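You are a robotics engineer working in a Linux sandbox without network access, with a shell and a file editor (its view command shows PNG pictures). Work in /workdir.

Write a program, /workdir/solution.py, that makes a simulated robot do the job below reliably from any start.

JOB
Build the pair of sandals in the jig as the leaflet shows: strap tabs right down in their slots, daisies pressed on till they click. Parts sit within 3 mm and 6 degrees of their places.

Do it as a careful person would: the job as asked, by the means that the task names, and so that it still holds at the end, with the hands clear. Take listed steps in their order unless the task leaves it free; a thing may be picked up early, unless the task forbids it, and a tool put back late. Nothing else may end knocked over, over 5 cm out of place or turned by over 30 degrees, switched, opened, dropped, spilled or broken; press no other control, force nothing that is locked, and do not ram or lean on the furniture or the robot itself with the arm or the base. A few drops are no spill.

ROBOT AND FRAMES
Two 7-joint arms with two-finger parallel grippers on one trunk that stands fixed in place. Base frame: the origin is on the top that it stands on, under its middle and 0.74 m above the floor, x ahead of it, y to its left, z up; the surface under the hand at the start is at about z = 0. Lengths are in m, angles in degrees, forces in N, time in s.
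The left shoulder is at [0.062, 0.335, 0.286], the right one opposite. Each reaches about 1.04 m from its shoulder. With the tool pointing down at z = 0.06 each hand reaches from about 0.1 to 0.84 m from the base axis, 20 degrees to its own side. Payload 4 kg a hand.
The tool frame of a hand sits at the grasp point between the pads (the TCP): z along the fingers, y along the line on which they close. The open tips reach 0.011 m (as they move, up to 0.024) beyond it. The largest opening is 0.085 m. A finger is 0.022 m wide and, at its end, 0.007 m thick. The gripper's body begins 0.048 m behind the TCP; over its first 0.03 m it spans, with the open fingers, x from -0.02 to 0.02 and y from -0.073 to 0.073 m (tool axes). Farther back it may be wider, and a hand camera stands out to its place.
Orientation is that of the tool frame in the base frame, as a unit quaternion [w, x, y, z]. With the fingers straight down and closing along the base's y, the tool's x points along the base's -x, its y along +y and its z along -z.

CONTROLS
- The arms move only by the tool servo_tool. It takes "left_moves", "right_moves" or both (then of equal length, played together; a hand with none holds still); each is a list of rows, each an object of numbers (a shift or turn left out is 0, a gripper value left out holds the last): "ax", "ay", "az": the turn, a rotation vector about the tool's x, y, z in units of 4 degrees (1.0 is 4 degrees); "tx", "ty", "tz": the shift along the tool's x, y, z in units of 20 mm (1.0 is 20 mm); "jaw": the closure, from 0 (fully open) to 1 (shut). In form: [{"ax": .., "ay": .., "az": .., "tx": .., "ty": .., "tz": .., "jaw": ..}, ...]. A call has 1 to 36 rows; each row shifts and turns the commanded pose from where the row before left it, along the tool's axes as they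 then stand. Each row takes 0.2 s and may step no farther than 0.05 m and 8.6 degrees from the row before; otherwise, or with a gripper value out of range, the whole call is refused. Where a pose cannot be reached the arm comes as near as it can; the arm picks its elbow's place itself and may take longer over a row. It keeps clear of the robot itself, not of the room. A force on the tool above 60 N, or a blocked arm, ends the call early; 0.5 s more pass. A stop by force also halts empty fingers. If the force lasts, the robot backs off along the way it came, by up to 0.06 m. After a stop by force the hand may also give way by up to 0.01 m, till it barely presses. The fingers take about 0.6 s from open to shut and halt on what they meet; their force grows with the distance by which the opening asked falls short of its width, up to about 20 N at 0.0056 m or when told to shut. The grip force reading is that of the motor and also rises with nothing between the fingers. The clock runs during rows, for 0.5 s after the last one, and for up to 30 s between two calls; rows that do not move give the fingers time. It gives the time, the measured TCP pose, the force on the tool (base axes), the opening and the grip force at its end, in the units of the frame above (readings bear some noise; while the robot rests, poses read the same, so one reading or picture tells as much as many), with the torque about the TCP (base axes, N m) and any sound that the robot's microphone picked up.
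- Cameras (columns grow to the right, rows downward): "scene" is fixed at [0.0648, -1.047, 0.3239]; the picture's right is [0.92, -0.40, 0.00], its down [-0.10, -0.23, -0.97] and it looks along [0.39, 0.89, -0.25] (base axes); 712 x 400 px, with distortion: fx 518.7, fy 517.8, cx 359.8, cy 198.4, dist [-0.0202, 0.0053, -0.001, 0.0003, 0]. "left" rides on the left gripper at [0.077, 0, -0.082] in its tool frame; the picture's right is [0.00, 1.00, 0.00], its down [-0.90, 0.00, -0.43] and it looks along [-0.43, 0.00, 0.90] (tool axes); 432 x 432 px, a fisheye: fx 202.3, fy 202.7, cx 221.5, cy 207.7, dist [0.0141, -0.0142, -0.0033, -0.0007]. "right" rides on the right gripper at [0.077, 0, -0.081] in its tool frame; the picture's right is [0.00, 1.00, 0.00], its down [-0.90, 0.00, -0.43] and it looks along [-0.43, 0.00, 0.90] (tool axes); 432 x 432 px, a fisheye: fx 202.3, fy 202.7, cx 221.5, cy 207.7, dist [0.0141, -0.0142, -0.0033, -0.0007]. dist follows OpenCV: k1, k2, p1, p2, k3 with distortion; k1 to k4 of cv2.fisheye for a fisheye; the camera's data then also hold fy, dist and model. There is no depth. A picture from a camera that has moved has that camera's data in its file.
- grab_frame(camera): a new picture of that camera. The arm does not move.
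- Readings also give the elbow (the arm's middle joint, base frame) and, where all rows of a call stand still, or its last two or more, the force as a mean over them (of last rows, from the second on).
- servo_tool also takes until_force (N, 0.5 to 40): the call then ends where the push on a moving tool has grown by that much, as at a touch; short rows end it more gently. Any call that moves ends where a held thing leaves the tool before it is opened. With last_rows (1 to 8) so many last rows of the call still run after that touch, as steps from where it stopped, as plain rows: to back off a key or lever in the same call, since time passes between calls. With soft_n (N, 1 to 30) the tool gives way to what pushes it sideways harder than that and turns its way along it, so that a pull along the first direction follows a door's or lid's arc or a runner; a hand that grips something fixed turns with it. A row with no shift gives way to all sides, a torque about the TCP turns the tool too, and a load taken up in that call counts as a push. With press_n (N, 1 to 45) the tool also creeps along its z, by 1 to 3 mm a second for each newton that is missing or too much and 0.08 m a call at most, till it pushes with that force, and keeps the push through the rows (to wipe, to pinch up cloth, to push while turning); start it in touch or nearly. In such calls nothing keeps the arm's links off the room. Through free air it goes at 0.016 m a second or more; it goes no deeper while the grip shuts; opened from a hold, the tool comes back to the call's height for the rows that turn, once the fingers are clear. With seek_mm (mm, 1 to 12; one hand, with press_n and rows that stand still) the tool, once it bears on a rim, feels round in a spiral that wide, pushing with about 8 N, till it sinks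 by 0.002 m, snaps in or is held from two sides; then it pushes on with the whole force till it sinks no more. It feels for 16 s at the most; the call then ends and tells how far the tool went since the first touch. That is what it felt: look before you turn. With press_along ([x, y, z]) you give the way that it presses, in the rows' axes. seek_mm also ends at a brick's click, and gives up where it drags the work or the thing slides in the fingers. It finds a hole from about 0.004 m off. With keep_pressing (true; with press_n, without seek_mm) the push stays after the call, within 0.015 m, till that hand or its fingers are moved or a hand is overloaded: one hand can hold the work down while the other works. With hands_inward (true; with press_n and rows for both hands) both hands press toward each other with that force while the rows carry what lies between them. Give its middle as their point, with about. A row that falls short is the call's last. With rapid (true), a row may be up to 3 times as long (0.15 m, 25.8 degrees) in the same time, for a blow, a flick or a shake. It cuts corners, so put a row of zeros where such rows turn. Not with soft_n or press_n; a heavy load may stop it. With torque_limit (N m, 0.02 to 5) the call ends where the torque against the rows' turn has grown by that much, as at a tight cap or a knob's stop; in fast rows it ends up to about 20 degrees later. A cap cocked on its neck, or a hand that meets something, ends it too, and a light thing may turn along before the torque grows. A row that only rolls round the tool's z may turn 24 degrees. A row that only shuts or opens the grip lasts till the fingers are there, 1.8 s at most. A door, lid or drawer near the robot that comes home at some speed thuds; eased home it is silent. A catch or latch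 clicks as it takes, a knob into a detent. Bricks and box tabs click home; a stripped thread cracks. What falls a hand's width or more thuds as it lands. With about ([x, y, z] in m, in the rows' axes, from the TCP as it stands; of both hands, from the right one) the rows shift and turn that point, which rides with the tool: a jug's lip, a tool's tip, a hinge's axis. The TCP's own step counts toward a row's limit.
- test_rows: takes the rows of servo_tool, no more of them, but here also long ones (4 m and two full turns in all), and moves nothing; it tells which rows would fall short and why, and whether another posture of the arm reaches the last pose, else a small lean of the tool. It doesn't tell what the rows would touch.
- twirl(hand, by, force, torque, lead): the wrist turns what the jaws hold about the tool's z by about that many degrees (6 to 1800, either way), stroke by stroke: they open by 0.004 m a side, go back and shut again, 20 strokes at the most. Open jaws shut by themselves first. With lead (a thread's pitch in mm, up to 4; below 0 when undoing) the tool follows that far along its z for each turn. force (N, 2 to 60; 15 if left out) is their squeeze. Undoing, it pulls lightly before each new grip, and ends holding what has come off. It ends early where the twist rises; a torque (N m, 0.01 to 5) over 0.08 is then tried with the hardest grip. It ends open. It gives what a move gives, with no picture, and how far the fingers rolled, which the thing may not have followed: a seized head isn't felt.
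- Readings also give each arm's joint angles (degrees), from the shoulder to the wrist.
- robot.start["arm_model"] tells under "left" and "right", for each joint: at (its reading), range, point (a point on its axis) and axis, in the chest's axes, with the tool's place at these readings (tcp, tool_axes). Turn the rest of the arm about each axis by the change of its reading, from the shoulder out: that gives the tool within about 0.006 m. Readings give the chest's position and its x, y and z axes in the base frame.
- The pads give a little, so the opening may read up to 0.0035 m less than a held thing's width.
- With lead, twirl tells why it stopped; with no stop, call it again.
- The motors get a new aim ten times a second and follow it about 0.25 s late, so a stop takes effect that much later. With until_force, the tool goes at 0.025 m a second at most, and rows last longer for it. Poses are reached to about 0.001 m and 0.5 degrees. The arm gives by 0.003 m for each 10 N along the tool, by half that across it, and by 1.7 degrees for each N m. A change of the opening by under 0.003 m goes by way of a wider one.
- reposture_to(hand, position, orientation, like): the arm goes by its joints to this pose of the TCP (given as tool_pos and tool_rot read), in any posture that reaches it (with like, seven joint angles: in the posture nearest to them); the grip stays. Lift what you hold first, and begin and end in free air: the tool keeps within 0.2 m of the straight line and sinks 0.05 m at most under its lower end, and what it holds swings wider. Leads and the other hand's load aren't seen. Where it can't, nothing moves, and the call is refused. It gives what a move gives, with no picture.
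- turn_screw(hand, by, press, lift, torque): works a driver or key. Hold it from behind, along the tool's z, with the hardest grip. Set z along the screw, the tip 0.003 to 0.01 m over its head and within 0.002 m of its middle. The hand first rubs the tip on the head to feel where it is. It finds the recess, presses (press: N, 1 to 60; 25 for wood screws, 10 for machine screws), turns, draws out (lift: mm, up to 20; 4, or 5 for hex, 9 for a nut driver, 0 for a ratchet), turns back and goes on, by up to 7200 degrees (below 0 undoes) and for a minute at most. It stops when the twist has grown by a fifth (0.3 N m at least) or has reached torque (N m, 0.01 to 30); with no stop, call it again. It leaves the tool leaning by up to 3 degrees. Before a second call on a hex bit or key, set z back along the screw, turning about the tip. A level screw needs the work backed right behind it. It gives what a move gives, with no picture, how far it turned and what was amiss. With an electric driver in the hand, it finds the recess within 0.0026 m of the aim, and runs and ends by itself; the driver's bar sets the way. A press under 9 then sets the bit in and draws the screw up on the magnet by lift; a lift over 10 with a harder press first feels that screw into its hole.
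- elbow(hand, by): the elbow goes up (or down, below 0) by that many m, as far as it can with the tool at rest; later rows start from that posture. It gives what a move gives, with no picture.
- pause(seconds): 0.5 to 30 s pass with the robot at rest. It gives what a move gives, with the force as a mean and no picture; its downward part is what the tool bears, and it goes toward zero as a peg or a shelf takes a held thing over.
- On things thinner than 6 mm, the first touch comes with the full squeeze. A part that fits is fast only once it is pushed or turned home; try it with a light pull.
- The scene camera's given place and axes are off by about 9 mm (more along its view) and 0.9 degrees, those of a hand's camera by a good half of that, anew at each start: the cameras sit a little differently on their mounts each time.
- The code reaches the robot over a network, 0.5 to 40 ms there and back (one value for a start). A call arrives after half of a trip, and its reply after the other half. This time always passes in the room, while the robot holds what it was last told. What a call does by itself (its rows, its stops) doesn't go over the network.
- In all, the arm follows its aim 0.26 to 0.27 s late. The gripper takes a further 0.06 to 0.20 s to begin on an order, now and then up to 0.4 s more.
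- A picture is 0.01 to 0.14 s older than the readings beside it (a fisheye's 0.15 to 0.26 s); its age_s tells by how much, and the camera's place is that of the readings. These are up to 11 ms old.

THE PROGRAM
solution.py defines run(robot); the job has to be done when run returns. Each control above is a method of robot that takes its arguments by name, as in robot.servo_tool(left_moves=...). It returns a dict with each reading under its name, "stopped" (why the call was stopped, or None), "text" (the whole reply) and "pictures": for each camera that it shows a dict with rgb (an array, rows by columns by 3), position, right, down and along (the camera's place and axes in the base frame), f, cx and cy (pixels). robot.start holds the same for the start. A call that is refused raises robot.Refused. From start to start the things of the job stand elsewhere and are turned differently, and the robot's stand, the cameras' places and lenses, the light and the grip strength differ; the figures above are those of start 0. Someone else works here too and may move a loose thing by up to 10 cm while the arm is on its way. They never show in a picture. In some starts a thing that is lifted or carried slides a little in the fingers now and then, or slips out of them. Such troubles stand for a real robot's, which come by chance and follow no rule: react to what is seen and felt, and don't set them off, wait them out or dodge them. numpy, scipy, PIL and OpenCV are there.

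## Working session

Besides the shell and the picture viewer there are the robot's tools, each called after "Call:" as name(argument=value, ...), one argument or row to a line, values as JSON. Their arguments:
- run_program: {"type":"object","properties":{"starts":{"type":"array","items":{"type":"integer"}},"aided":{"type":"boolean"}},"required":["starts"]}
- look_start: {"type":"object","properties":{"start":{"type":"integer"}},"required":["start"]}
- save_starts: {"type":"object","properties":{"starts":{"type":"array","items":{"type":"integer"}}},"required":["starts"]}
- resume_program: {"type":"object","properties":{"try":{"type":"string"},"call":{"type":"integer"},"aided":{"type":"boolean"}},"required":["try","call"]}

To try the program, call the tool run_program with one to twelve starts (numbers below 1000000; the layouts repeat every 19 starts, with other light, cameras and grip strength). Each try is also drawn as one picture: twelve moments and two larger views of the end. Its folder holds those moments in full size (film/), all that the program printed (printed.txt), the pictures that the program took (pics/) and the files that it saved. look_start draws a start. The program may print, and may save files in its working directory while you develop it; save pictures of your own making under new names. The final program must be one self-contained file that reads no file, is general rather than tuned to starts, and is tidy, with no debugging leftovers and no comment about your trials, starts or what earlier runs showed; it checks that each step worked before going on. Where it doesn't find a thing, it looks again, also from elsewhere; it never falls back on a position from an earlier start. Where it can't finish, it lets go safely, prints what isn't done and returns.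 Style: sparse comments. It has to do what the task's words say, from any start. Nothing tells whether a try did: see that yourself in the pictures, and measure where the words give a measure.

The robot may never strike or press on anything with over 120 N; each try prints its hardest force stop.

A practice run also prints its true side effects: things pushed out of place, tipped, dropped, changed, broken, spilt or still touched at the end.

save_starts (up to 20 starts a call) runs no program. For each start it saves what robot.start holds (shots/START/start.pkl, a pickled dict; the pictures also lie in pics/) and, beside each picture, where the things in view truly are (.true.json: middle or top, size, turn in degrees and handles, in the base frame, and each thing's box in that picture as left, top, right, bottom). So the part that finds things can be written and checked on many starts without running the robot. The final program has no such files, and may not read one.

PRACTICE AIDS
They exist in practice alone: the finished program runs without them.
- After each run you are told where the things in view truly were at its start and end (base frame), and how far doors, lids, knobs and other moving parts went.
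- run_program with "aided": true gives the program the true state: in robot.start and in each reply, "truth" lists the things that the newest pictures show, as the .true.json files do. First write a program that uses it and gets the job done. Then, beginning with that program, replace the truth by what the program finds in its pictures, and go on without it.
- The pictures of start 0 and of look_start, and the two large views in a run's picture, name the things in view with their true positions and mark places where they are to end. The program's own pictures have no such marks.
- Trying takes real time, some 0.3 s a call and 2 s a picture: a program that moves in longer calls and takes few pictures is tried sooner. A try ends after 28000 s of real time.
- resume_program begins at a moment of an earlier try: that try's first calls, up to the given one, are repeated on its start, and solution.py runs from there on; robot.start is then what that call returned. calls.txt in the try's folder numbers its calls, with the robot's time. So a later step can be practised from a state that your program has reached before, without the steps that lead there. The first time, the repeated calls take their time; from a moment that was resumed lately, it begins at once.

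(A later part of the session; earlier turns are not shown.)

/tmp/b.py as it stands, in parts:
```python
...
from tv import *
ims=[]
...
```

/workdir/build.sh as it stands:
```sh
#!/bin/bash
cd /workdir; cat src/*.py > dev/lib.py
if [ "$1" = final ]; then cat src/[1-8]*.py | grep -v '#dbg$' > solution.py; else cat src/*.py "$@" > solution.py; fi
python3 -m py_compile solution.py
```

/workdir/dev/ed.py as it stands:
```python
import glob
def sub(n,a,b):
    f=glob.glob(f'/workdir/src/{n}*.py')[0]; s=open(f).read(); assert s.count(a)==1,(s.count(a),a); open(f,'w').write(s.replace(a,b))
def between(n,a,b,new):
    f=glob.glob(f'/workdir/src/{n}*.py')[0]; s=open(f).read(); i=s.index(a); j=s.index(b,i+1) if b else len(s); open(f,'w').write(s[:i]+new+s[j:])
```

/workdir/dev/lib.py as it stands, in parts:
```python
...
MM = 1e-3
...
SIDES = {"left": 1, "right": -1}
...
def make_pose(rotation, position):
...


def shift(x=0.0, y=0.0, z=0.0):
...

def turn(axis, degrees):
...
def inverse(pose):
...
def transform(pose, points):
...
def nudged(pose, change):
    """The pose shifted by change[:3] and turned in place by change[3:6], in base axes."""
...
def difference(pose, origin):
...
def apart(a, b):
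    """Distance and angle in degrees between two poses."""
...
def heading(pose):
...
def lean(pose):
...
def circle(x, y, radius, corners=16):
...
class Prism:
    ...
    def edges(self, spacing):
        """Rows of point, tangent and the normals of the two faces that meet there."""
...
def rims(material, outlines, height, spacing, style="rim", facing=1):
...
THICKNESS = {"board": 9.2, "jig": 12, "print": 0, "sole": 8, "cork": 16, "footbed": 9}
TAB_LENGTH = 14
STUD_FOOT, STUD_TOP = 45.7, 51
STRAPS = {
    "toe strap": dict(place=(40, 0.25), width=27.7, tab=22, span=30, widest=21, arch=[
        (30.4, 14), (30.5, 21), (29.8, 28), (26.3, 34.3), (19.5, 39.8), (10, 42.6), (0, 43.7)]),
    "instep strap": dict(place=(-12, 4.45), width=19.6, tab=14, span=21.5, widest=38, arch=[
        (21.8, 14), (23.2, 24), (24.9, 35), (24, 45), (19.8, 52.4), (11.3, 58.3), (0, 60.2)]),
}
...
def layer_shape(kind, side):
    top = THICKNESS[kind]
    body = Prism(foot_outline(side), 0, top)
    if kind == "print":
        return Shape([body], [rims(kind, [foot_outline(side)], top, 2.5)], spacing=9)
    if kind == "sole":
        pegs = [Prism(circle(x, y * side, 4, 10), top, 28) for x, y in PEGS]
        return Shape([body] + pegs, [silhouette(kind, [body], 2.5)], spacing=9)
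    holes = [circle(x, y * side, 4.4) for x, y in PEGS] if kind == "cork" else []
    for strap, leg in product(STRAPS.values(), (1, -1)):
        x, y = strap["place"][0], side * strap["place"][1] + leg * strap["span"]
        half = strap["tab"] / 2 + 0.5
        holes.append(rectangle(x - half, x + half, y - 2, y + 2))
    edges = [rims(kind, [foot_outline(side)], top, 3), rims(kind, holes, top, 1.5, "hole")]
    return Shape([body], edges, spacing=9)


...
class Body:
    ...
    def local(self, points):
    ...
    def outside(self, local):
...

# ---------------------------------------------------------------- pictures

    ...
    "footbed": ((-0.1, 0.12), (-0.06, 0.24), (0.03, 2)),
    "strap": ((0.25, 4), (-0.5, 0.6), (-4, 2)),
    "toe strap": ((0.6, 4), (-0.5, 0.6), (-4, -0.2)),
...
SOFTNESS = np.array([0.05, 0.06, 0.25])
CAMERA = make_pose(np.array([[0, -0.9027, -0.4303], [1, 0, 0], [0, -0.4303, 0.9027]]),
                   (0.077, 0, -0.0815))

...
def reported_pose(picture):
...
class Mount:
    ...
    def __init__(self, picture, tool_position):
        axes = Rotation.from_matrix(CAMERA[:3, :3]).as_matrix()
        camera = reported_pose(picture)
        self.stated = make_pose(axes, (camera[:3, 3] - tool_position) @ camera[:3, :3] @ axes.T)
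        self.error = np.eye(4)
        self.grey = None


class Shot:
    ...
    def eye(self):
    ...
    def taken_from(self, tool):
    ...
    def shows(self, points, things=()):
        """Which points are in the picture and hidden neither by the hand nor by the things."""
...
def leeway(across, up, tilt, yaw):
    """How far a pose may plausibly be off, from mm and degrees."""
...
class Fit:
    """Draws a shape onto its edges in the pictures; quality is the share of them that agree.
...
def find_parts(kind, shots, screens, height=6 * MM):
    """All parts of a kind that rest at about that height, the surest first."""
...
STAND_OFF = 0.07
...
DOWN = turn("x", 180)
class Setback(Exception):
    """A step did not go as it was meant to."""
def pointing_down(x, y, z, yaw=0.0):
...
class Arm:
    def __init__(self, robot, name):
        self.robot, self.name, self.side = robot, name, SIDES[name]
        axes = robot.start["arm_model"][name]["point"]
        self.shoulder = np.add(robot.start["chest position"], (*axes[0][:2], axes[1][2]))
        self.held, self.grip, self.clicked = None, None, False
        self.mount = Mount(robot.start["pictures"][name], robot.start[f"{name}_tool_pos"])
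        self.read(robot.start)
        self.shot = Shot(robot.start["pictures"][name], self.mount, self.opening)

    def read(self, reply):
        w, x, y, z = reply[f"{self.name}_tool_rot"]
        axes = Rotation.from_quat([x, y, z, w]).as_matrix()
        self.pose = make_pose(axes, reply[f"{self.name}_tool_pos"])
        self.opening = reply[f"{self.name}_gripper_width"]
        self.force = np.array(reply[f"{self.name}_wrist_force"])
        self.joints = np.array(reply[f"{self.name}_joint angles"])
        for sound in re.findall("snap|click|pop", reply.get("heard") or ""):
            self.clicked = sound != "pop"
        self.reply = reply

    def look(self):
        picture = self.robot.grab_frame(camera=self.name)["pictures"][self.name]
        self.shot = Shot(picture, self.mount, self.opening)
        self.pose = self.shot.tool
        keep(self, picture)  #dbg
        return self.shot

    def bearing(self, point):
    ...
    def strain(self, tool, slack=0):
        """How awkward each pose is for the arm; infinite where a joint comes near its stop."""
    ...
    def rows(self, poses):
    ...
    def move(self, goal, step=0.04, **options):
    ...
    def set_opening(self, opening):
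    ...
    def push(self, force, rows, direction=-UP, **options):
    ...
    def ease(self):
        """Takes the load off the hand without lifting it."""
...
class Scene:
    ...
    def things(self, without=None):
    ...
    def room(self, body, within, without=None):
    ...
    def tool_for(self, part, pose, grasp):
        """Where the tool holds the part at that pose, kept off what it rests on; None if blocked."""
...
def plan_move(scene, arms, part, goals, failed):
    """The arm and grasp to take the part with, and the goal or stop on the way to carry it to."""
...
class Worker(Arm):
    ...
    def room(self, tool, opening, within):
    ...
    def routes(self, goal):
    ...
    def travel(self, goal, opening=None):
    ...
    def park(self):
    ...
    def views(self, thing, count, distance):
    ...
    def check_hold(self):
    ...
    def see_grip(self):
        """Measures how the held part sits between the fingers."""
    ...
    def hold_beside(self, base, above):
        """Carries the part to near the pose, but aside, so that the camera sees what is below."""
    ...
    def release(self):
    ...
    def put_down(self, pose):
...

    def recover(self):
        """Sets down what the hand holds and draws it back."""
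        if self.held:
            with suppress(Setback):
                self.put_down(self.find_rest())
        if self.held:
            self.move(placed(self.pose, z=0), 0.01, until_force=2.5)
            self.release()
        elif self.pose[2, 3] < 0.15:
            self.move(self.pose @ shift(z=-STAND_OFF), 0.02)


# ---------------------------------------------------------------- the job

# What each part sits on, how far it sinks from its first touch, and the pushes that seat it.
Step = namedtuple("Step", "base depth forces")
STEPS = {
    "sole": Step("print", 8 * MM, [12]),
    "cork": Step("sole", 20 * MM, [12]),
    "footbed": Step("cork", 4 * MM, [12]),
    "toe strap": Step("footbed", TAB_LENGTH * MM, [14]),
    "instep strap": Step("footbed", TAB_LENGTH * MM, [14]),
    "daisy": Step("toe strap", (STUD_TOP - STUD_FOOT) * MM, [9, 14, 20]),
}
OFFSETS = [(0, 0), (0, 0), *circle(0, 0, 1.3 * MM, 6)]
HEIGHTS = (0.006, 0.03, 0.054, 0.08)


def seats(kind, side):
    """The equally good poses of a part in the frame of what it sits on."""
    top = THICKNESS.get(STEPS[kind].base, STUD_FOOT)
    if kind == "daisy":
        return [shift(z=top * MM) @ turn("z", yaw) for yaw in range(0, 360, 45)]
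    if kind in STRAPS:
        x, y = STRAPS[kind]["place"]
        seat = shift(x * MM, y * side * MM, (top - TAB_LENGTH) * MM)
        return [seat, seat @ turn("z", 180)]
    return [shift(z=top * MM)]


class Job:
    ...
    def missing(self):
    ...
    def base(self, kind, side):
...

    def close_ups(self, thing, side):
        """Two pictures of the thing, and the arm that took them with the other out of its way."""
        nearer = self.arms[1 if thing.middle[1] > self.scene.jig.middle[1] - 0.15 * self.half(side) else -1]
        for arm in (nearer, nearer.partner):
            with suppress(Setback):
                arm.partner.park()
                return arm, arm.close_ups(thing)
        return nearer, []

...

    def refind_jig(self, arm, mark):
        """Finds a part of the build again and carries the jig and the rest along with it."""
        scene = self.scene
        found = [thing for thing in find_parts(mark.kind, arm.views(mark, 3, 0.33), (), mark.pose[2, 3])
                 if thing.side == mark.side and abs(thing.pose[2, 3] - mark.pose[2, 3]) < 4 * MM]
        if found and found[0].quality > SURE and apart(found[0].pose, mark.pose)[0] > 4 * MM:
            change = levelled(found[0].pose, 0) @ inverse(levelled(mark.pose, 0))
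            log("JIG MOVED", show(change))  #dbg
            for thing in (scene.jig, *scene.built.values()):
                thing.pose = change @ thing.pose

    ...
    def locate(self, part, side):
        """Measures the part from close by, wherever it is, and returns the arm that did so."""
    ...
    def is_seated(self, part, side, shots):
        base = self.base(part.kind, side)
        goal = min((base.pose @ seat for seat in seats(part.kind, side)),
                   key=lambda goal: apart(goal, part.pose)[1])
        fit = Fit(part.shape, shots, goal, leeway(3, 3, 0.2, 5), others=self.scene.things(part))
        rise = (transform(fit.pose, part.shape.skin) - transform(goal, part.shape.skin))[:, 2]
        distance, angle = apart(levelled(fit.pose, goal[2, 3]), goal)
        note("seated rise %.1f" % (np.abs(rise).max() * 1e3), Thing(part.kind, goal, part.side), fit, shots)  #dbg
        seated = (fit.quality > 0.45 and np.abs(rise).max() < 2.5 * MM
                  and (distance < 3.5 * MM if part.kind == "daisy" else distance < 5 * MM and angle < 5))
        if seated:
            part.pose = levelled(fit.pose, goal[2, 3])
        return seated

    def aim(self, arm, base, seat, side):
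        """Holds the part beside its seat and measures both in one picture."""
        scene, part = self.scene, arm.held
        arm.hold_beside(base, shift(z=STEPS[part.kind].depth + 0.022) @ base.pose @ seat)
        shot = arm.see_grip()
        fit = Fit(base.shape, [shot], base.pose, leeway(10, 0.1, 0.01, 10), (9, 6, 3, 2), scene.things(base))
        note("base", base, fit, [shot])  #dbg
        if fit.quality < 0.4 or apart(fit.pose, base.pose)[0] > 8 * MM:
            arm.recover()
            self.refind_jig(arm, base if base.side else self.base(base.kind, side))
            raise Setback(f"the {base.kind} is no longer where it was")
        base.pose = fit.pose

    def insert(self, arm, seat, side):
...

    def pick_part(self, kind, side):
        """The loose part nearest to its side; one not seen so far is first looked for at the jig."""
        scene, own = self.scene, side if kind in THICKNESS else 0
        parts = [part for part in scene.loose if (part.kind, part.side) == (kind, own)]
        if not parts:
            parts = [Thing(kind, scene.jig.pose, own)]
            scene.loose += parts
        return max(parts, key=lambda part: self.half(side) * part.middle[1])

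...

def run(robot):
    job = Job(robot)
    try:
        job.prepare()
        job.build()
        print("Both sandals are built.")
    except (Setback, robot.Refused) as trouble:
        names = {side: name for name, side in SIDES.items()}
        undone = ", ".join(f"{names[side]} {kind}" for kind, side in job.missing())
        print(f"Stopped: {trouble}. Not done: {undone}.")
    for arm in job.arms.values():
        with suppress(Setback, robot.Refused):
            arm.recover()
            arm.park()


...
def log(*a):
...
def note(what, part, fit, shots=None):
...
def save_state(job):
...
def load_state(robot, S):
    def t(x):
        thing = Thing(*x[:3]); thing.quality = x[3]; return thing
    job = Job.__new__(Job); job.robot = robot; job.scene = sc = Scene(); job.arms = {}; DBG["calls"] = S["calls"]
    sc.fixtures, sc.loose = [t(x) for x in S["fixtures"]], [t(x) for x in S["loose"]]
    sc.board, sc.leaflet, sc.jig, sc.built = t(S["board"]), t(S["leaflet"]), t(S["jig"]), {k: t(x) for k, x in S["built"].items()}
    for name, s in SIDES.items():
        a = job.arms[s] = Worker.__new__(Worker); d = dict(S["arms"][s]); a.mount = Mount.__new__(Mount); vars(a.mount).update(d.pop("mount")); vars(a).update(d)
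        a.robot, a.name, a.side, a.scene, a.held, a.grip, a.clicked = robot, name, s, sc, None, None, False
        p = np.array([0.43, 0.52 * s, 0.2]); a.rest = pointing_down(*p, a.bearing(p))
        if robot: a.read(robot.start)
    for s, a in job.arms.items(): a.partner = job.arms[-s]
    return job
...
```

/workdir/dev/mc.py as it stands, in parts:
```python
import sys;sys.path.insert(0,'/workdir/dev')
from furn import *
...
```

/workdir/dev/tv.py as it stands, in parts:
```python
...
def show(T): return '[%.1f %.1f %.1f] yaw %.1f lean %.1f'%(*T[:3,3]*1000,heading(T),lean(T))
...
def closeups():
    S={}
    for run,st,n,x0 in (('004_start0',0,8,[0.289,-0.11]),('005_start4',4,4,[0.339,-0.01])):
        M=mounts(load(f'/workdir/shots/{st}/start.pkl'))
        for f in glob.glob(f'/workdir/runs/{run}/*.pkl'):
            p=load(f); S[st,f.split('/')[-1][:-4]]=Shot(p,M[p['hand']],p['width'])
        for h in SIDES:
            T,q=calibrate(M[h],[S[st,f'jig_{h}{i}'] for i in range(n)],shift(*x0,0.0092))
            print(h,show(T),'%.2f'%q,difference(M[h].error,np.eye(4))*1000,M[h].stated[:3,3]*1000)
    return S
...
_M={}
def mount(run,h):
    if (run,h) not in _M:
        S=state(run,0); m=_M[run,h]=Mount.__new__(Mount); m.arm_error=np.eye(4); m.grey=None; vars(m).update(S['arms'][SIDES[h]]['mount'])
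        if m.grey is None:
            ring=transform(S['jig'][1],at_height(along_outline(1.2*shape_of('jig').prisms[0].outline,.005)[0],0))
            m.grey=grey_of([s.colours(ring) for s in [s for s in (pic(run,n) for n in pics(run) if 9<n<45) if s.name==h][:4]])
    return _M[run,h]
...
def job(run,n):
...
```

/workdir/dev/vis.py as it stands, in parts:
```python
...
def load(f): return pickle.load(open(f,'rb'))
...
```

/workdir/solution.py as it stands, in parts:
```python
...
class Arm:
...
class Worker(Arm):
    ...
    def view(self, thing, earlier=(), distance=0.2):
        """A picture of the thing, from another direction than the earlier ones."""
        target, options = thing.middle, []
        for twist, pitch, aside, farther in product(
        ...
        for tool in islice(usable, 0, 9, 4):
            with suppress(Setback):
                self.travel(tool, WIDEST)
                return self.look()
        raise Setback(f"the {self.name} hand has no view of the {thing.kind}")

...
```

```bash
cd /workdir && cat > /tmp/e.py <<'E'
import sys;sys.path.insert(0,'/workdir/dev')
from ed import *
sub('20','''        axes = Rotation.from_matrix(CAMERA[:3, :3]).as_matrix()
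        camera = reported_pose(picture)
        self.stated = make_pose(axes, (camera[:3, 3] - tool_position) @ camera[:3, :3] @ axes.T)
''','''        ahead = (reported_pose(picture) @ inverse(CAMERA))[:3, 3] - tool_position
        self.stated = CAMERA @ shift(z=ahead @ picture["along"])
''')
sub('20','''CAMERA = make_pose(np.array([[0, -0.9027, -0.4303], [1, 0, 0], [0, -0.4303, 0.9027]]),
                   (0.077, 0, -0.0815))''','''CAMERA = shift(0.0769, 0, -0.0815) @ turn("y", -25.49) @ turn("z", 90)''')
sub('20','''    "strap": ((0.25''','''    "layer": ((-0.1, 0.22), (-0.06, 1.0), (-0.6, 2)),
    "strap": ((0.25''')
sub('10','rims(kind, holes, top, 1.5, "hole")','rims("layer", holes, top, 1.5, "hole")')
sub('40','''        self.held, self.grip, self.clicked = None, None, False
''','''        self.held, self.grip, self.clicked = None, None, False
        self.bias = np.zeros(3)
''')
sub('40','reply[f"{self.name}_tool_pos"])\n        self.opening','reply[f"{self.name}_tool_pos"] - self.bias)\n        self.opening')
sub('40','''        self.pose = self.shot.tool
''','''        self.bias += (self.pose - self.shot.tool)[:3, 3]
        self.pose = self.shot.tool
''')
sub('90','a.held, a.grip, a.clicked = robot, name, s, sc, None, None, False','a.held, a.grip, a.clicked = robot, name, s, sc, None, None, False; a.bias = np.zeros(3)')
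E
python3 /tmp/e.py; python3 - <<'E'
import sys;sys.path.insert(0,'/workdir/dev')
from lib import *
print(CAMERA); print(turn("y", -25.49) @ turn("z", 90))
import pickle
for st in range(0,19,3):
    s=pickle.load(open(f'/workdir/shots/{st}/start.pkl','rb'))
    for h in SIDES:
        w,x,y,z=s[h+'_tool_rot']; T=make_pose(Rotation.from_quat([x,y,z,w]).as_matrix(),s[h+'_tool_pos']); C=inverse(T)@reported_pose(s['pictures'][h])
        print(st,h,(difference(C,CAMERA)*[1e3,1e3,1e3,57.3,57.3,57.3]).round(2))
E
cat src/30_find.py
```

```text
[[ 0.     -0.9027 -0.4303  0.077 ]
 [ 1.      0.      0.      0.    ]
 [ 0.     -0.4303  0.9027 -0.0815]
 [ 0.      0.      0.      1.    ]]
[[ 0.         -0.90266041 -0.43035356  0.        ]
 [ 1.          0.          0.          0.        ]
 [ 0.         -0.43035356  0.90266041  0.        ]
 [ 0.          0.          0.          1.        ]]
0 left [-0.3  -0.2  -0.    0.03  0.01  0.01]
0 right [-0.1   0.1  -0.3  -0.02 -0.01  0.04]
3 left [-0.7  -0.3   0.1  -0.05 -0.05 -0.01]
3 right [ 0.44  0.36 -0.76 -0.04 -0.03  0.07]
6 left [-0.8   0.15  0.1   0.06 -0.06  0.07]
6 right [ 0.2   0.   -0.4   0.05 -0.05 -0.01]
9 left [-0.5  -0.7   0.1  -0.02  0.05 -0.02]
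9 right [ 0.1  -0.1  -0.5   0.01  0.02 -0.01]
12 left [-1.06  0.65  0.95  0.   -0.03  0.06]
12 right [ 0.14 -0.35 -0.45 -0.03  0.    0.18]
15 left [-0.6   0.2   0.2   0.1  -0.05 -0.04]
15 right [-0.1  -0.5  -0.4   0.11 -0.03 -0.01]
18 left [ 0.44  0.19  0.14 -0.04  0.02  0.05]
18 right [-0.6  -0.1  -0.6  -0.03 -0.08 -0.02]


# ---------------------------------------------------------------- finding things

class Plan:
    """The pictures laid over each other on a level plane."""

    CELL = 2.5 * MM
    CORNER = np.array([0.0, -0.9])
    CELLS = (360, 720)

    def __init__(self, shots, height, screens=()):
        self.height = height
        cells = np.moveaxis(np.indices(self.CELLS), 0, -1)
        points = at_height((self.CORNER + cells * self.CELL).reshape(-1, 2), height)
        self.points = points.reshape(*self.CELLS, 3)
        sparse = self.points[2::4, 2::4]
        self.tones, self.weights = [], []
        for shot in shots:
            seen = shot.shows(sparse.reshape(-1, 3), screens).reshape(sparse.shape[:2])
            detail = (shot.eye[2] - height) / np.linalg.norm(sparse - shot.eye, axis=2) ** 3
            weight = ndimage.binary_erosion(seen) * np.minimum(detail, 12) ** 3
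            self.weights.append(np.kron(weight, np.ones((4, 4))))
            self.tones.append(shot.tones(sample(shot.rgb, shot.project(self.points))))

    def blend(self, layers):
        return sum(w * layer for w, layer in zip(self.weights, layers)) / (sum(self.weights) + 1e-9)

    def material(self, name):
        return self.blend([likeness(tones, name) for tones in self.tones])

    def bare_table(self):
        return np.max([likeness(tones, "wood") * (weight > 1)
                       for tones, weight in zip(self.tones, self.weights)], 0)

    @cached_property
    def steps(self):
        """Edge strength as a complex number whose angle is twice that of the edge's normal."""
        layers = []
        for tones in self.tones:
            dx, dy = np.gradient(tones * (2, 2, 1), axis=(0, 1))
            layers.append(((dx + 1j * dy) ** 2).sum(2) / ((dx ** 2 + dy ** 2).sum(2) + 0.01))
        return ndimage.gaussian_filter(self.blend(layers), 1)

    def stencils(self, outline, angle, margin):
        """The turned outline's inside, a band round it, and its edge as in `steps`."""
        points = outline @ turn("z", angle)[:2, :2].T / self.CELL
        half = (np.abs(points).max(0) + margin / self.CELL + 2).astype(int)
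        inside = np.zeros(2 * half + 1, np.uint8)
        cv2.fillPoly(inside, [np.round((points + half)[:, ::-1] * 16).astype(np.int32)], 1, shift=4)
        away = cv2.distanceTransform(1 - inside, cv2.DIST_L2, 5) * self.CELL
        dx, dy = np.gradient(ndimage.gaussian_filter(inside.astype(float), 1))
        return [stencil / np.abs(stencil).sum()
                for stencil in (inside, (away > 0) & (away <= margin), (dx + 1j * dy) ** 2)]

    def best_poses(self, score, angles, count):
        """The poses at the highest peaks of score(angle), which is a layer of the plan."""
        scores = np.array([score(angle) for angle in angles], np.float32)
        poses = []
        for _ in range(count):
            a, i, j = np.unravel_index(scores.argmax(), scores.shape)
            if poses and scores[a, i, j] < 0.1:
                break
            x, y = self.CORNER + np.array([i, j]) * self.CELL
            poses.append(shift(x, y, self.height) @ turn("z", angles[a]))
            alike = np.abs(wrap(np.array(angles) - angles[a])) < 60
            scores[alike, max(i - 8, 0):i + 9, max(j - 8, 0):j + 9] = 0
        return poses

    def outlines(self, outline, layer, angles, count, margin=8 * MM):
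        """Where the outline best encloses the layer."""
        def score(angle):
            inside, band, edge = self.stencils(outline, angle, margin)
            support = correlate(self.steps.real, edge.real) + correlate(self.steps.imag, edge.imag)
            filled = correlate(layer, inside)
            return filled * (filled - correlate(layer, band) + 3 * support)
        return self.best_poses(score, angles, count)


def correlate(layer, stencil):
    return cv2.filter2D(np.ascontiguousarray(layer, np.float32), -1, stencil.astype(np.float32),
                        borderType=cv2.BORDER_CONSTANT)


def best_shots(shots, thing, screens=(), count=3):
    """The pictures that show the thing in most detail."""
    points = transform(thing.pose, thing.shape.skin[::12])

    def detail(shot):
        return shot.shows(points, screens).mean() ** 2 / np.linalg.norm(shot.eye - thing.middle)

    ranked = sorted(shots, key=detail, reverse=True)[:count]
    return [shot for shot in ranked if detail(shot) > 0.4 * detail(ranked[0])]


def distinct(things):
    kept = []
    for thing in sorted(things, key=lambda thing: -thing.quality):
        if all(np.linalg.norm(thing.middle - other.middle) > 0.02 for other in kept):
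            kept.append(thing)
    return kept


def strap_colour_match(strap, shots):
    """From 0 to 1: the toe strap is deep red, the instep strap pink."""
    points = transform(strap.pose, strap.shape.skin)
    tones = np.vstack([np.zeros(3)] + [shot.tones(shot.colours(points)) for shot in shots])
    deeper = np.percentile(tones[:, 0] - 0.25 * tones[:, 2], 65) - 0.86
    match = np.clip(0.75 + deeper / (0.3 if strap.kind == "toe strap" else -0.3), 0, 1)
    return match * min(1, 2 * likeness(tones, "strap").mean()) ** 2


def confirmed(candidates, shots, screens, spread=LOOSE, reaches=(6, 4, 3, 2)):
    """The candidates fitted to the pictures, the best first and none twice."""
    for thing in candidates:
        views = best_shots(shots, thing, screens)
        if views:
            fit = Fit(thing.shape, views, thing.pose, spread, reaches, screens)
            thing.pose, thing.quality = fit.pose, fit.quality
            if thing.kind in STRAPS:
                thing.quality *= strap_colour_match(thing, views)
    return distinct(candidates)


def find_jig(shots):
    top = THICKNESS["board"] + THICKNESS["jig"]
    plan = Plan(shots, top * MM)
    blue, plate = plan.material("print"), plan.material("plate")

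    def score(angle):
        stencils = [plan.stencils((foot_outline(side) + (0, side * FOOT_APART)) * MM, angle, 0.012)
                    for side in (1, -1)]
        return sum(correlate(blue, inside - band) + correlate(plate, band - inside)
                   for inside, band, _ in stencils)

    jig = Thing("jig", levelled(plan.best_poses(score, range(0, 360, 4), 1)[0], THICKNESS["board"] * MM))
    return confirmed([jig], best_shots(shots, jig, count=1), (), LYING, (12, 6, 3, 2))[0]


def find_furniture(shots):
    """The board, the leaflet, and the wall that rises behind the table."""
    plan, above = Plan(shots, 0), Plan(shots, THICKNESS["board"] * MM)
    table = plan.bare_table()

    def cover(kind, plan, layer):
        pose = plan.outlines(shape_of(kind).prisms[0].outline, layer, np.arange(-20, 20.1, 0.5), 1)[0]
        return Thing(kind, levelled(pose, 0))

    board = cover("board", above, np.maximum(0.5 - table / 2, above.material("board")))
    board.pose = Fit(board.shape, shots, board.pose, LYING).pose
    local = transform(inverse(board.pose), plan.points)
    strip = (local[..., 0] > board.shape.most[0]) & (np.abs(local[..., 1]) < board.shape.most[1])
    widths = np.bincount((local[strip][:, 0] / plan.CELL).astype(int), table[strip])
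    near = np.argmax(widths[:-6] - widths[6:]) * plan.CELL
    edge = near + widths[round(near / plan.CELL):][:8].sum() / widths.max() * plan.CELL
    leaflet = cover("leaflet", plan, (1 - table) * strip * (local[..., 0] < edge))
    return board, leaflet, Thing("wall", board.pose @ shift(x=edge))


def find_layers(kind, shots, screens, height):
    plan = Plan(shots, height + THICKNESS[kind] * MM, screens)
    layer = plan.material(kind)
    candidates = [Thing(kind, levelled(pose, height), side) for side in (1, -1)
                  for pose in plan.outlines(foot_outline(side) * MM, layer, range(0, 360, 6), 5)]
    return confirmed(candidates, shots, screens)


def find_daisies(kind, shots, screens, height):
    plan = Plan(shots, height + 7 * MM, screens)
    petal, yolk = plan.material("petal"), plan.material("yolk")
    heart, ring, _ = plan.stencils(circle(0, 0, 5 * MM), 0, 6 * MM)
    around = plan.stencils(circle(0, 0, 15 * MM), 0, 6 * MM)[1]
    white = correlate(petal, ring)
    score = white * (correlate(yolk, heart) + white - correlate(petal, around))
    faces = (np.eye(4), shift(z=8 * MM) @ turn("x", 180))
    candidates = [Thing(kind, levelled(pose, height) @ turn("z", angle) @ face)
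                  for pose in plan.best_poses(lambda _: score, [0], 6)
                  for angle, face in product((0, 15, 30), faces)]
    return confirmed(candidates, shots, screens, leeway(10, 10, 10, 30), (4, 3, 2, 2))


def strap_poses(kind, shots, place):
    """Poses in which a strap near the place best covers the patches of its colour."""
    shape = shape_of(kind)
    points = (shape.skin - shape.middle)[::len(shape.skin) // 120]
    rests = [turn("y", 0), turn("y", 90), turn("y", -90), turn("y", 180), turn("x", 90), turn("x", -90)]
    turns = np.array([(turn("z", yaw) @ rest)[:3, :3] for rest in rests for yaw in range(0, 180, 45)])
    middles = np.tile(place, (len(turns), 1))
    patches = []
    for shot in shots:
        sight = place - shot.eye
        axes = np.linalg.svd(sight[None])[2][1:]
        rays = shot.rays(np.argwhere(likeness(shot.tones(shot.rgb), kind) > 0.4)[:, ::-1])
        patch = rays @ axes.T * (sight @ sight) / np.maximum(rays @ sight, 1e-6)[:, None]
        patch = patch[np.linalg.norm(patch, axis=1) < 0.06]
        if len(patch) > 20:
            patches.append((shot.eye, sight, axes, patch[::1 + len(patch) // 130]))
    if not patches:
        return []
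    for _ in range(25):
        arms = points @ turns.transpose(0, 2, 1)
        normal, pull, cost = np.diag([0.1] * 3 + [4e-5] * 3), 0, 0
        for eye, sight, axes, patch in patches:
            offsets = arms + middles[:, None] - eye
            drawn = offsets @ axes.T * ((sight @ sight) / (offsets @ sight))[..., None]
            gaps = ((drawn ** 2).sum(2)[..., None] - 2 * drawn @ patch.T + (patch ** 2).sum(1))
            nearest = gaps.argmin(1)[..., None]
            miss = np.hstack([patch[gaps.argmin(2)] - drawn, patch - np.take_along_axis(drawn, nearest, 1)])
            levers = np.cross(np.hstack([arms, np.take_along_axis(arms, nearest, 1)])[:, :, None], axes)
            slope = np.concatenate([np.broadcast_to(axes, levers.shape), levers], 3)
            size = np.linalg.norm(miss, axis=2)
            weight = np.clip(size / (2 * MM) - 0.7, 0.02, 1) / (1 + (size / 0.012) ** 2) / size.shape[1]
            normal = normal + np.einsum("hpai,hpaj->hij", slope * weight[..., None, None], slope)
            pull = pull + np.einsum("hpai,hpa->hi", slope, miss * weight[..., None])
            cost = cost + np.clip(size, 2 * MM, 10 * MM).mean(1)
        change = np.linalg.solve(normal, pull[..., None])[..., 0] * 1.3
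        middles = middles + change[:, :3]
        turns = Rotation.from_rotvec(change[:, 3:]).as_matrix() @ turns
    return [make_pose(turns[i], middles[i]) @ shift(*-shape.middle) for i in np.argsort(cost)[:5]]


def find_straps(kind, shots, screens, height):
    plan = Plan(shots, height + 0.025, screens)
    amount = 4 * ndimage.gaussian_filter(plan.material(kind), 0.022 / plan.CELL)
    amount *= amount == ndimage.maximum_filter(amount, 9)
    candidates = []
    for place in plan.best_poses(lambda _: amount, [0], 3):
        views = best_shots(shots, Thing(kind, levelled(place, height)), screens)
        candidates += [Thing(kind, pose) for pose in strap_poses(kind, views, place[:3, 3])]
    return confirmed(candidates, shots, screens, reaches=(4, 3, 2, 2))


def find_parts(kind, shots, screens, height=6 * MM):
    """All parts of a kind that rest at about that height, the surest first."""
    finder = find_straps if kind in STRAPS else find_daisies if kind == "daisy" else find_layers
    return finder(kind, shots, screens, height)
```

```bash
cd /workdir && cat > /tmp/e.py <<'E'
import sys;sys.path.insert(0,'/workdir/dev')
from ed import *
between('60','    def clear_ways(','    def travel(','''    def detours(self, goal):
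        random = np.random.default_rng(0)
        for _ in range(200):
            first, second = random.uniform((-1, -1, 0), 1, (2, 3)) * random.uniform(0.03, 0.25, (2, 1))
            yield [self.pose, shift(*first) @ self.pose, shift(*second) @ goal, goal]

    def clear_ways(self, goal, opening, routes, margin):
        ends = [(end, self.room(end, opening, margin + 2 * MM) - 1.5 * MM) for end in (self.pose, goal)]

        def needed(room, distance):
            return min(margin, max(room + 0.1 * distance, min(room + 0.5 * distance, 0)))

        def passable(tool):
            least = min(needed(room, apart(tool, end)[0]) for end, room in ends)
            return self.room(tool, opening, margin + MM) > least

        for way in sorted(map(self.sweep, routes(goal)), key=len):
            halves = (nudged(a, difference(b, a) / 2) for a, b in zip([self.pose] + way, way))
            if (np.isfinite(self.strain(np.array(way + [goal]), slack=1)).all()
                    and all(map(passable, chain(way[::-3], way[-2::-3], way[-3::-3], halves)))):
                yield way

    def way_to(self, goal, opening):
        trials = [(self.routes, 0.012), (self.routes, 0.005), (self.detours, 0.005)]
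        ways = (islice(self.clear_ways(goal, opening, *trial), 3) for trial in trials)
        return next(filter(self.can_follow, chain(*ways)), None)

''')
between('60','    def take(','    def check_hold(','''    def clasp(self, part, grasp):
        self.partner.park()
        self.set_opening(grasp.opening)
        self.travel(part.pose @ grasp.tool @ shift(z=-STAND_OFF))
        fit = Fit(part.shape, [self.look()], part.pose, leeway(3, 0.3, 0.7, 3), others=self.scene.things(part))
        note("hover", part, fit)  #dbg
        if fit.quality < 0.65 * part.quality or apart(fit.pose, part.pose)[0] > 5 * MM:
            raise Setback(f"the {part.kind} is no longer where it was")
        part.pose = fit.pose
        tool = self.scene.tool_for(part, part.pose, grasp)
        if tool is None or not all(self.move(tool @ shift(z=-back), until_force=5) for back in (0.01, 0)):
            raise Setback(f"the fingers cannot get round the {part.kind}")
        x, _, z = (inverse(part.pose @ grasp.tool) @ self.pose)[:3, 3]
        self.set_opening(0)
        log("width", self.opening, grasp.width, "off %.1f %.1f" % (x * 1e3, z * 1e3))  #dbg
        if not -5 * MM < self.opening - grasp.width < 4 * MM:
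            self.set_opening(grasp.opening)
            raise Setback(f"the fingers did not close on the {part.kind}")
        self.held, self.grip = part, grasp.tool @ shift(x, 0, z)

    def take(self, part, grasp):
        self.clasp(part, grasp)
        self.move(shift(z=0.025) @ self.pose, 0.01)
        self.see_grip()

''')
between('60','    def hold_beside(','    def release(','''    def vantages(self, base, above):
        """Tool poses that hold the part near that pose but aside, so that the camera sees the base."""
        points = transform(base.pose, np.vstack([edges.rows[::3, 0] for edges in base.shape.edges]))
        asides = product((0, -0.03, -0.06), (0, 0.04, -0.04))
        if self.held.side:
            asides = product((0, -0.03, 0.03), (0.085, -0.085, 0.12, -0.12))
        options, screens = [], [thing for thing in self.scene.screens(base) if thing is not self.held]
        for aside, rise in product(asides, (0, 0.02, 0.04, 0.07)):
            facing = turn("z", heading(above @ self.grip @ DOWN))
            pose = shift(*transform(facing, (*aside, rise))) @ above
            tool = pose @ self.grip
            if self.room(tool, self.opening, 0.01) > 8 * MM:
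                seen = self.shot.taken_from(tool).shows(points, [Body(self.held.shape, pose), *screens])
                way = np.linalg.norm(aside) + rise
                options.append((way / 0.01 + self.strain(tool, slack=0.5) - 14 * seen.mean(), tool))
        return [tool for _, tool in sorted(options, key=itemgetter(0))] or [above @ self.grip]

    def press_home(self, goal, depth):
        """Lowers the held part into its seat; if it does not go in, lifts it off again."""
        def height():
            self.check_hold()
            log("   at", np.round(difference(self.held.pose, goal) * [1e3, 1e3, 1e3, 57, 57, 57], 1), self.force)  #dbg
            return self.held.pose[2, 3] - goal[2, 3]

        # The arm strays less when it creeps under a light push than when it follows rows.
        self.travel(shift(z=depth + 0.012) @ goal @ self.grip)
        self.push(3, 5)
        self.see_grip()
        self.move(shift(z=depth + 3 * MM) @ goal @ self.grip, 2 * MM, still=0)
        self.clicked = False
        self.push(5, round(depth / (2 * MM)) + 5)
        if self.held.kind == "daisy":
            height()  #dbg
            if not self.clicked:
                self.push(16, 3, seek_mm=3)
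            home = self.clicked
        else:
            if height() < depth - MM:
                self.push(13, 6)
            home = height() < 2.2 * MM
        if not home:
            self.ease()
            self.move(shift(z=depth + 0.01 - height()) @ self.pose, 3 * MM)
        return home

''')
between('70','# What each part sits on','HEIGHTS','''# What each part sits on, and how far it sinks from its first touch.
Step = namedtuple("Step", "base depth")
STEPS = {
    "sole": Step("print", 8 * MM),
    "cork": Step("sole", 20 * MM),
    "footbed": Step("cork", 4 * MM),
    "toe strap": Step("footbed", TAB_LENGTH * MM),
    "instep strap": Step("footbed", TAB_LENGTH * MM),
    "daisy": Step("toe strap", (STUD_TOP - STUD_FOOT) * MM),
}
OFFSETS = [(0, 0), (0, 0), *circle(0, 0, 1.3 * MM, 6)]
''')
E
python3 /tmp/e.py
```

```text
(no output)
```

```bash
cd /workdir && cat > /tmp/e.py <<'E'
import sys;sys.path.insert(0,'/workdir/dev')
from ed import *
sub('70','''    def close_ups(self, thing, side):''','''    def goals(self, kind, side):
        return [self.base(kind, side).pose @ seat for seat in seats(kind, side)]

    def nearest_goal(self, part, side):
        return min(self.goals(part.kind, side), key=lambda goal: apart(goal, part.pose)[1])

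    def half(self, side):
        """On which of the robot's sides that sandal lies."""
        return side if self.scene.jig.pose[1, 1] > -0.3 else -side

    def close_ups(self, thing, side):''')
sub('70','''        base = self.base(part.kind, side)
        goal = min((base.pose @ seat for seat in seats(part.kind, side)),
                   key=lambda goal: apart(goal, part.pose)[1])
''','''        goal = self.nearest_goal(part, side)
''')
between('70','    def refind_jig(','        if found and','''    def refind_jig(self, arm, side):
        """Finds a sandal's top layer again and carries the jig and the rest along with it."""
        scene = self.scene
        mark = [scene.built[kind, side] for kind in THICKNESS if (kind, side) in scene.built][-1]
        found = [thing for thing in find_parts(mark.kind, arm.views(mark, 3, 0.33), (), mark.pose[2, 3])
                 if thing.side == mark.side and abs(thing.pose[2, 3] - mark.pose[2, 3]) < 4 * MM]
''')
between('70','    def aim(','    def pick_part(','''    def aim(self, arm, base, seat):
        """Holds the part beside its seat and measures both in one picture."""
        above = shift(z=STEPS[arm.held.kind].depth + 0.022) @ base.pose @ seat
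        for tool in arm.vantages(base, above)[:9:4]:
            arm.travel(tool)
            shots, others = [arm.see_grip()], self.scene.things(base)
            fit = max((Fit(base.shape, shots, base.pose, leeway(10, 0.1, 0.01, 10), reaches, others)
                       for reaches in ((3, 2), (9, 6, 3, 2))), key=lambda fit: fit.quality)
            note("base", base, fit, shots)  #dbg
            if fit.quality > 0.45 and apart(fit.pose, base.pose)[0] < 8 * MM:
                base.pose = fit.pose
                return
        raise Disarray(f"the {base.kind} is no longer where it was")

    def insert(self, arm, seat, side):
        kind = arm.held.kind
        base = self.base(kind, side)
        for offset in OFFSETS:
            self.aim(arm, base, seat)
            if arm.press_home(shift(*offset) @ base.pose @ seat, STEPS[kind].depth):
                arm.release()
                if kind == "daisy" and not arm.clicked:
                    raise Setback("the daisy came off again")
                return
            log("RETRY")  #dbg
        raise Disarray(f"the {kind} does not go home")

    def square_daisy(self, side):
        """A daisy can spin on its stud; this turns a petal back toward the toe."""
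        daisy = self.scene.built["daisy", side]
        goal = self.nearest_goal(daisy, side)
        for _ in range(3):
            if apart(daisy.pose, goal)[1] < 3.5:
                return
            log("SQUARE", apart(daisy.pose, goal))  #dbg
            try:
                arm, grasp, _ = plan_move(self.scene, list(self.arms.values()), daisy, [goal], [])
                arm.clasp(daisy, grasp)
                arm.move(make_pose(goal[:3, :3], daisy.pose[:3, 3]) @ arm.grip)
                arm.release()
                self.is_seated(daisy, side, arm.close_ups(daisy))
            except Setback:
                self.recover()

''')
between('70','    def mount(','def run(','''    def recover(self):
        for arm in self.arms.values():
            arm.recover()

    def mount(self, kind, side):
        part, failed, setbacks = self.pick_part(kind, side), [], 0
        for _ in range(20):
            tried = []
            try:
                arm, goals = self.locate(part, side), self.goals(kind, side)
                arm, grasp, target = plan_move(self.scene, [arm, arm.partner], part, goals, failed)
                tried = [(arm, grasp)]
                arm.take(part, grasp)
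                if not any(target is goal for goal in goals):
                    arm.put_down(target)
                    continue
                self.insert(arm, inverse(self.base(kind, side).pose) @ target, side)
                if not any(self.is_seated(part, side, arm.close_ups(part)) for _ in range(2)):
                    raise Setback(f"the {kind} does not sit in its place")
                self.scene.loose.remove(part)
                self.scene.built[kind, side] = part
                return
            except Setback as setback:
                log("SETBACK", setback)  #dbg
                failed += tried
                setbacks += 1
                if setbacks == 10:
                    raise
                self.recover()
                if isinstance(setback, Disarray):
                    self.refind_jig(arm, side)
                    self.review(side)
                    if self.missing()[0] != (kind, side):
                        return
        raise Setback(f"the {kind} cannot be turned the right way")

    def review(self, side):
        """Looks a sandal over and counts what is out of place as loose again."""
        built = self.scene.built
        parts = [built[kind, side] for kind in STEPS if (kind, side) in built]
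        exposed = [part for part in parts if part.kind not in THICKNESS] or parts[-1:]
        shots = exposed and self.close_ups(exposed[0], side)[1]
        for part in exposed:
            again = (self.close_ups(part, side)[1] for _ in range(2))
            if ((STEPS[part.kind].base, side) not in built
                    or not any(views and self.is_seated(part, side, views) for views in chain([shots], again))):
                log("UNSEATED", part.kind, side)  #dbg
                self.scene.loose.append(built.pop((part.kind, side)))

    def build(self):
        for _ in range(4 * len(STEPS)):
            kind, side = self.missing()[0]
            log("=====", kind, side); save_state(self)  #dbg
            self.mount(kind, side)
            if ("daisy", side) in self.scene.built:
                self.square_daisy(side)
            for side in () if self.missing() else SIDES.values():
                self.review(side)
            if not self.missing():
                return
        raise Setback("parts keep coming loose")


''')
sub('70','''def seats(kind, side):''','''class Disarray(Setback):
    """What has been built so far may have moved."""


def seats(kind, side):''')
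E
python3 /tmp/e.py && ./build.sh && cat > dev/mc2.py <<'E'
import sys;sys.path.insert(0,'/workdir/dev')
from tv import *
rng=np.random.default_rng(int(sys.argv[1])); lib.log=lambda *a:None; n=0; T=[0,0,0,0]; t0=time.time()
def tier(arm,goal):
    for i,tr in enumerate([(arm.routes, 0.012), (arm.routes, 0.005), (arm.detours, 0.005)]):
        if next(arm.clear_ways(goal,arm.opening,*tr),None) is not None: return i
    return 3
for run in sys.argv[2:]:
    for f in sorted(glob.glob(f'/workdir/runs/{run}/s[0-9]*.pkl')):
        for rep in range(3):
            j=job(run,int(f[-7:-4])); sc=j.scene; kind,side=j.missing()[0]; part=j.pick_part(kind,side); p0=part.pose
            if not part.quality: continue
            for _ in range(60 if rep else 0):
                a=rng.uniform(0,6.3); c=part.shape.middle
                R=turn('z',rng.uniform(0,360))@(turn('y',rng.choice([0,90,-90,180])) if kind in STRAPS else np.eye(4))
                part.pose=shift(*rng.uniform(.03,.1)*np.array([np.cos(a),np.sin(a)]))@shift(*transform(p0,c))@R@shift(*-c)
                P=transform(part.pose,part.shape.skin); on=(sc.board.outside(sc.board.local(P*[1,1,0]+[0,0,.004]))<0).any()
                part.pose=shift(z=.0092*on-P[:,2].min())@part.pose
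                if sc.room(Body(part.shape,shift(z=.002)@part.pose),.002,part)>.001 and P[:,0].min()>.11: break
            else: part.pose=p0
            n+=1
            try: arm,grasp,target=plan_move(sc,list(j.arms.values()),part,j.goals(kind,side),[])
            except Setback: print('NOPLAN',run,f[-7:-4],kind,side,show(part.pose),flush=True); continue
            arm.partner.pose=arm.partner.rest; arm.opening=grasp.opening
            p=np.array([.42,np.clip(part.pose[1,3],arm.shoulder[1]-.3,arm.shoulder[1]+.3),.22]); arm.pose=pointing_down(*p,arm.bearing(p))
            t=time.time(); a=tier(arm,part.pose@grasp.tool@shift(z=-STAND_OFF))
            arm.pose=shift(z=.025)@part.pose@grasp.tool; arm.held=part; arm.grip=grasp.tool; arm.opening=grasp.width
            b=tier(arm,shift(z=.03)@target@grasp.tool); T[a]+=1; T[b]+=1
            if max(a,b)>1: print(a,b,run,f[-7:-4],kind,side,show(part.pose),arm.name,'tilt %.0f'%(180-lean(arm.pose)),show(target),'%.0fs'%(time.time()-t),flush=True)
print(n,T,time.time()-t0)
E
(timeout 560 python3 dev/mc2.py 1 018_start96 018_start82 > /tmp/o1 2>&1 & timeout 560 python3 dev/mc2.py 2 018_start95 018_start80 > /tmp/o2 2>&1; wait); cat /tmp/o1 /tmp/o2
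```

```text
NOPLAN 018_start82 082 sole -1 [252.2 -366.2 9.2] yaw -15.4 lean 0.0
0 2 018_start82 360 toe strap -1 [572.6 -469.0 0.3] yaw -45.6 lean 1.8 right tilt 14 [379.9 -266.3 40.2] yaw -0.0 lean 0.0 2s
0 2 018_start82 360 toe strap -1 [608.0 -429.1 51.0] yaw 0.0 lean 180.0 right tilt 30 [393.4 -8.6 60.2] yaw 0.0 lean 180.0 1s
0 2 018_start82 399 instep strap 1 [463.5 41.7 19.0] yaw 33.2 lean 90.0 left tilt 30 [328.4 -149.2 40.2] yaw -179.7 lean 0.0 1s
0 2 018_start82 469 daisy 1 [697.8 79.1 -2.8] yaw 15.2 lean 0.9 left tilt 31 [379.6 -153.5 85.9] yaw 0.2 lean 0.0 1s
NOPLAN 018_start82 469 daisy 1 [728.2 31.0 0.0] yaw 20.1 lean 0.0
66 [124, 0, 4, 0] 42.31764483451843
NOPLAN 018_start95 376 instep strap 1 [586.4 109.1 9.8] yaw 55.3 lean 90.0
NOPLAN 018_start80 318 toe strap -1 [595.5 -269.3 13.9] yaw 173.6 lean 90.0
72 [140, 0, 0, 0] 31.26184868812561
```

```bash
cd /workdir && cat > /tmp/e.py <<'E'
import sys;sys.path.insert(0,'/workdir/dev')
from ed import *
sub('70','''                    self.refind_jig(arm, side)
''','''                    with suppress(Setback):
                        self.refind_jig(arm, side)
''')
E
python3 /tmp/e.py && ./build.sh && python3 /tmp/b.py; python3 -m pyflakes solution.py 2>&1 | head
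```

```text
018_start95 [-5.64 -0.87 -0.   -0.    0.   -0.92] 0.3126113462029541 113
018_start95 [ 0.38 -0.56 -0.   -0.   -0.   -2.92] 0.46484051887968664 82
018_start95 [ 0.38 -0.58 -0.   -0.   -0.   -3.22] 0.46485500648253963 82
018_start82 [ 0.28 -0.17 -0.01 -0.    0.    0.27] 0.8228980444284811 228
018_start82 [ 0.28 -0.17 -0.01 -0.    0.    0.18] 0.8232478375145872 228
018_start82 [ 0.27 -0.17 -0.01 -0.    0.    0.28] 0.8226281227486999 228
python3.13: No module named pyflakes
```

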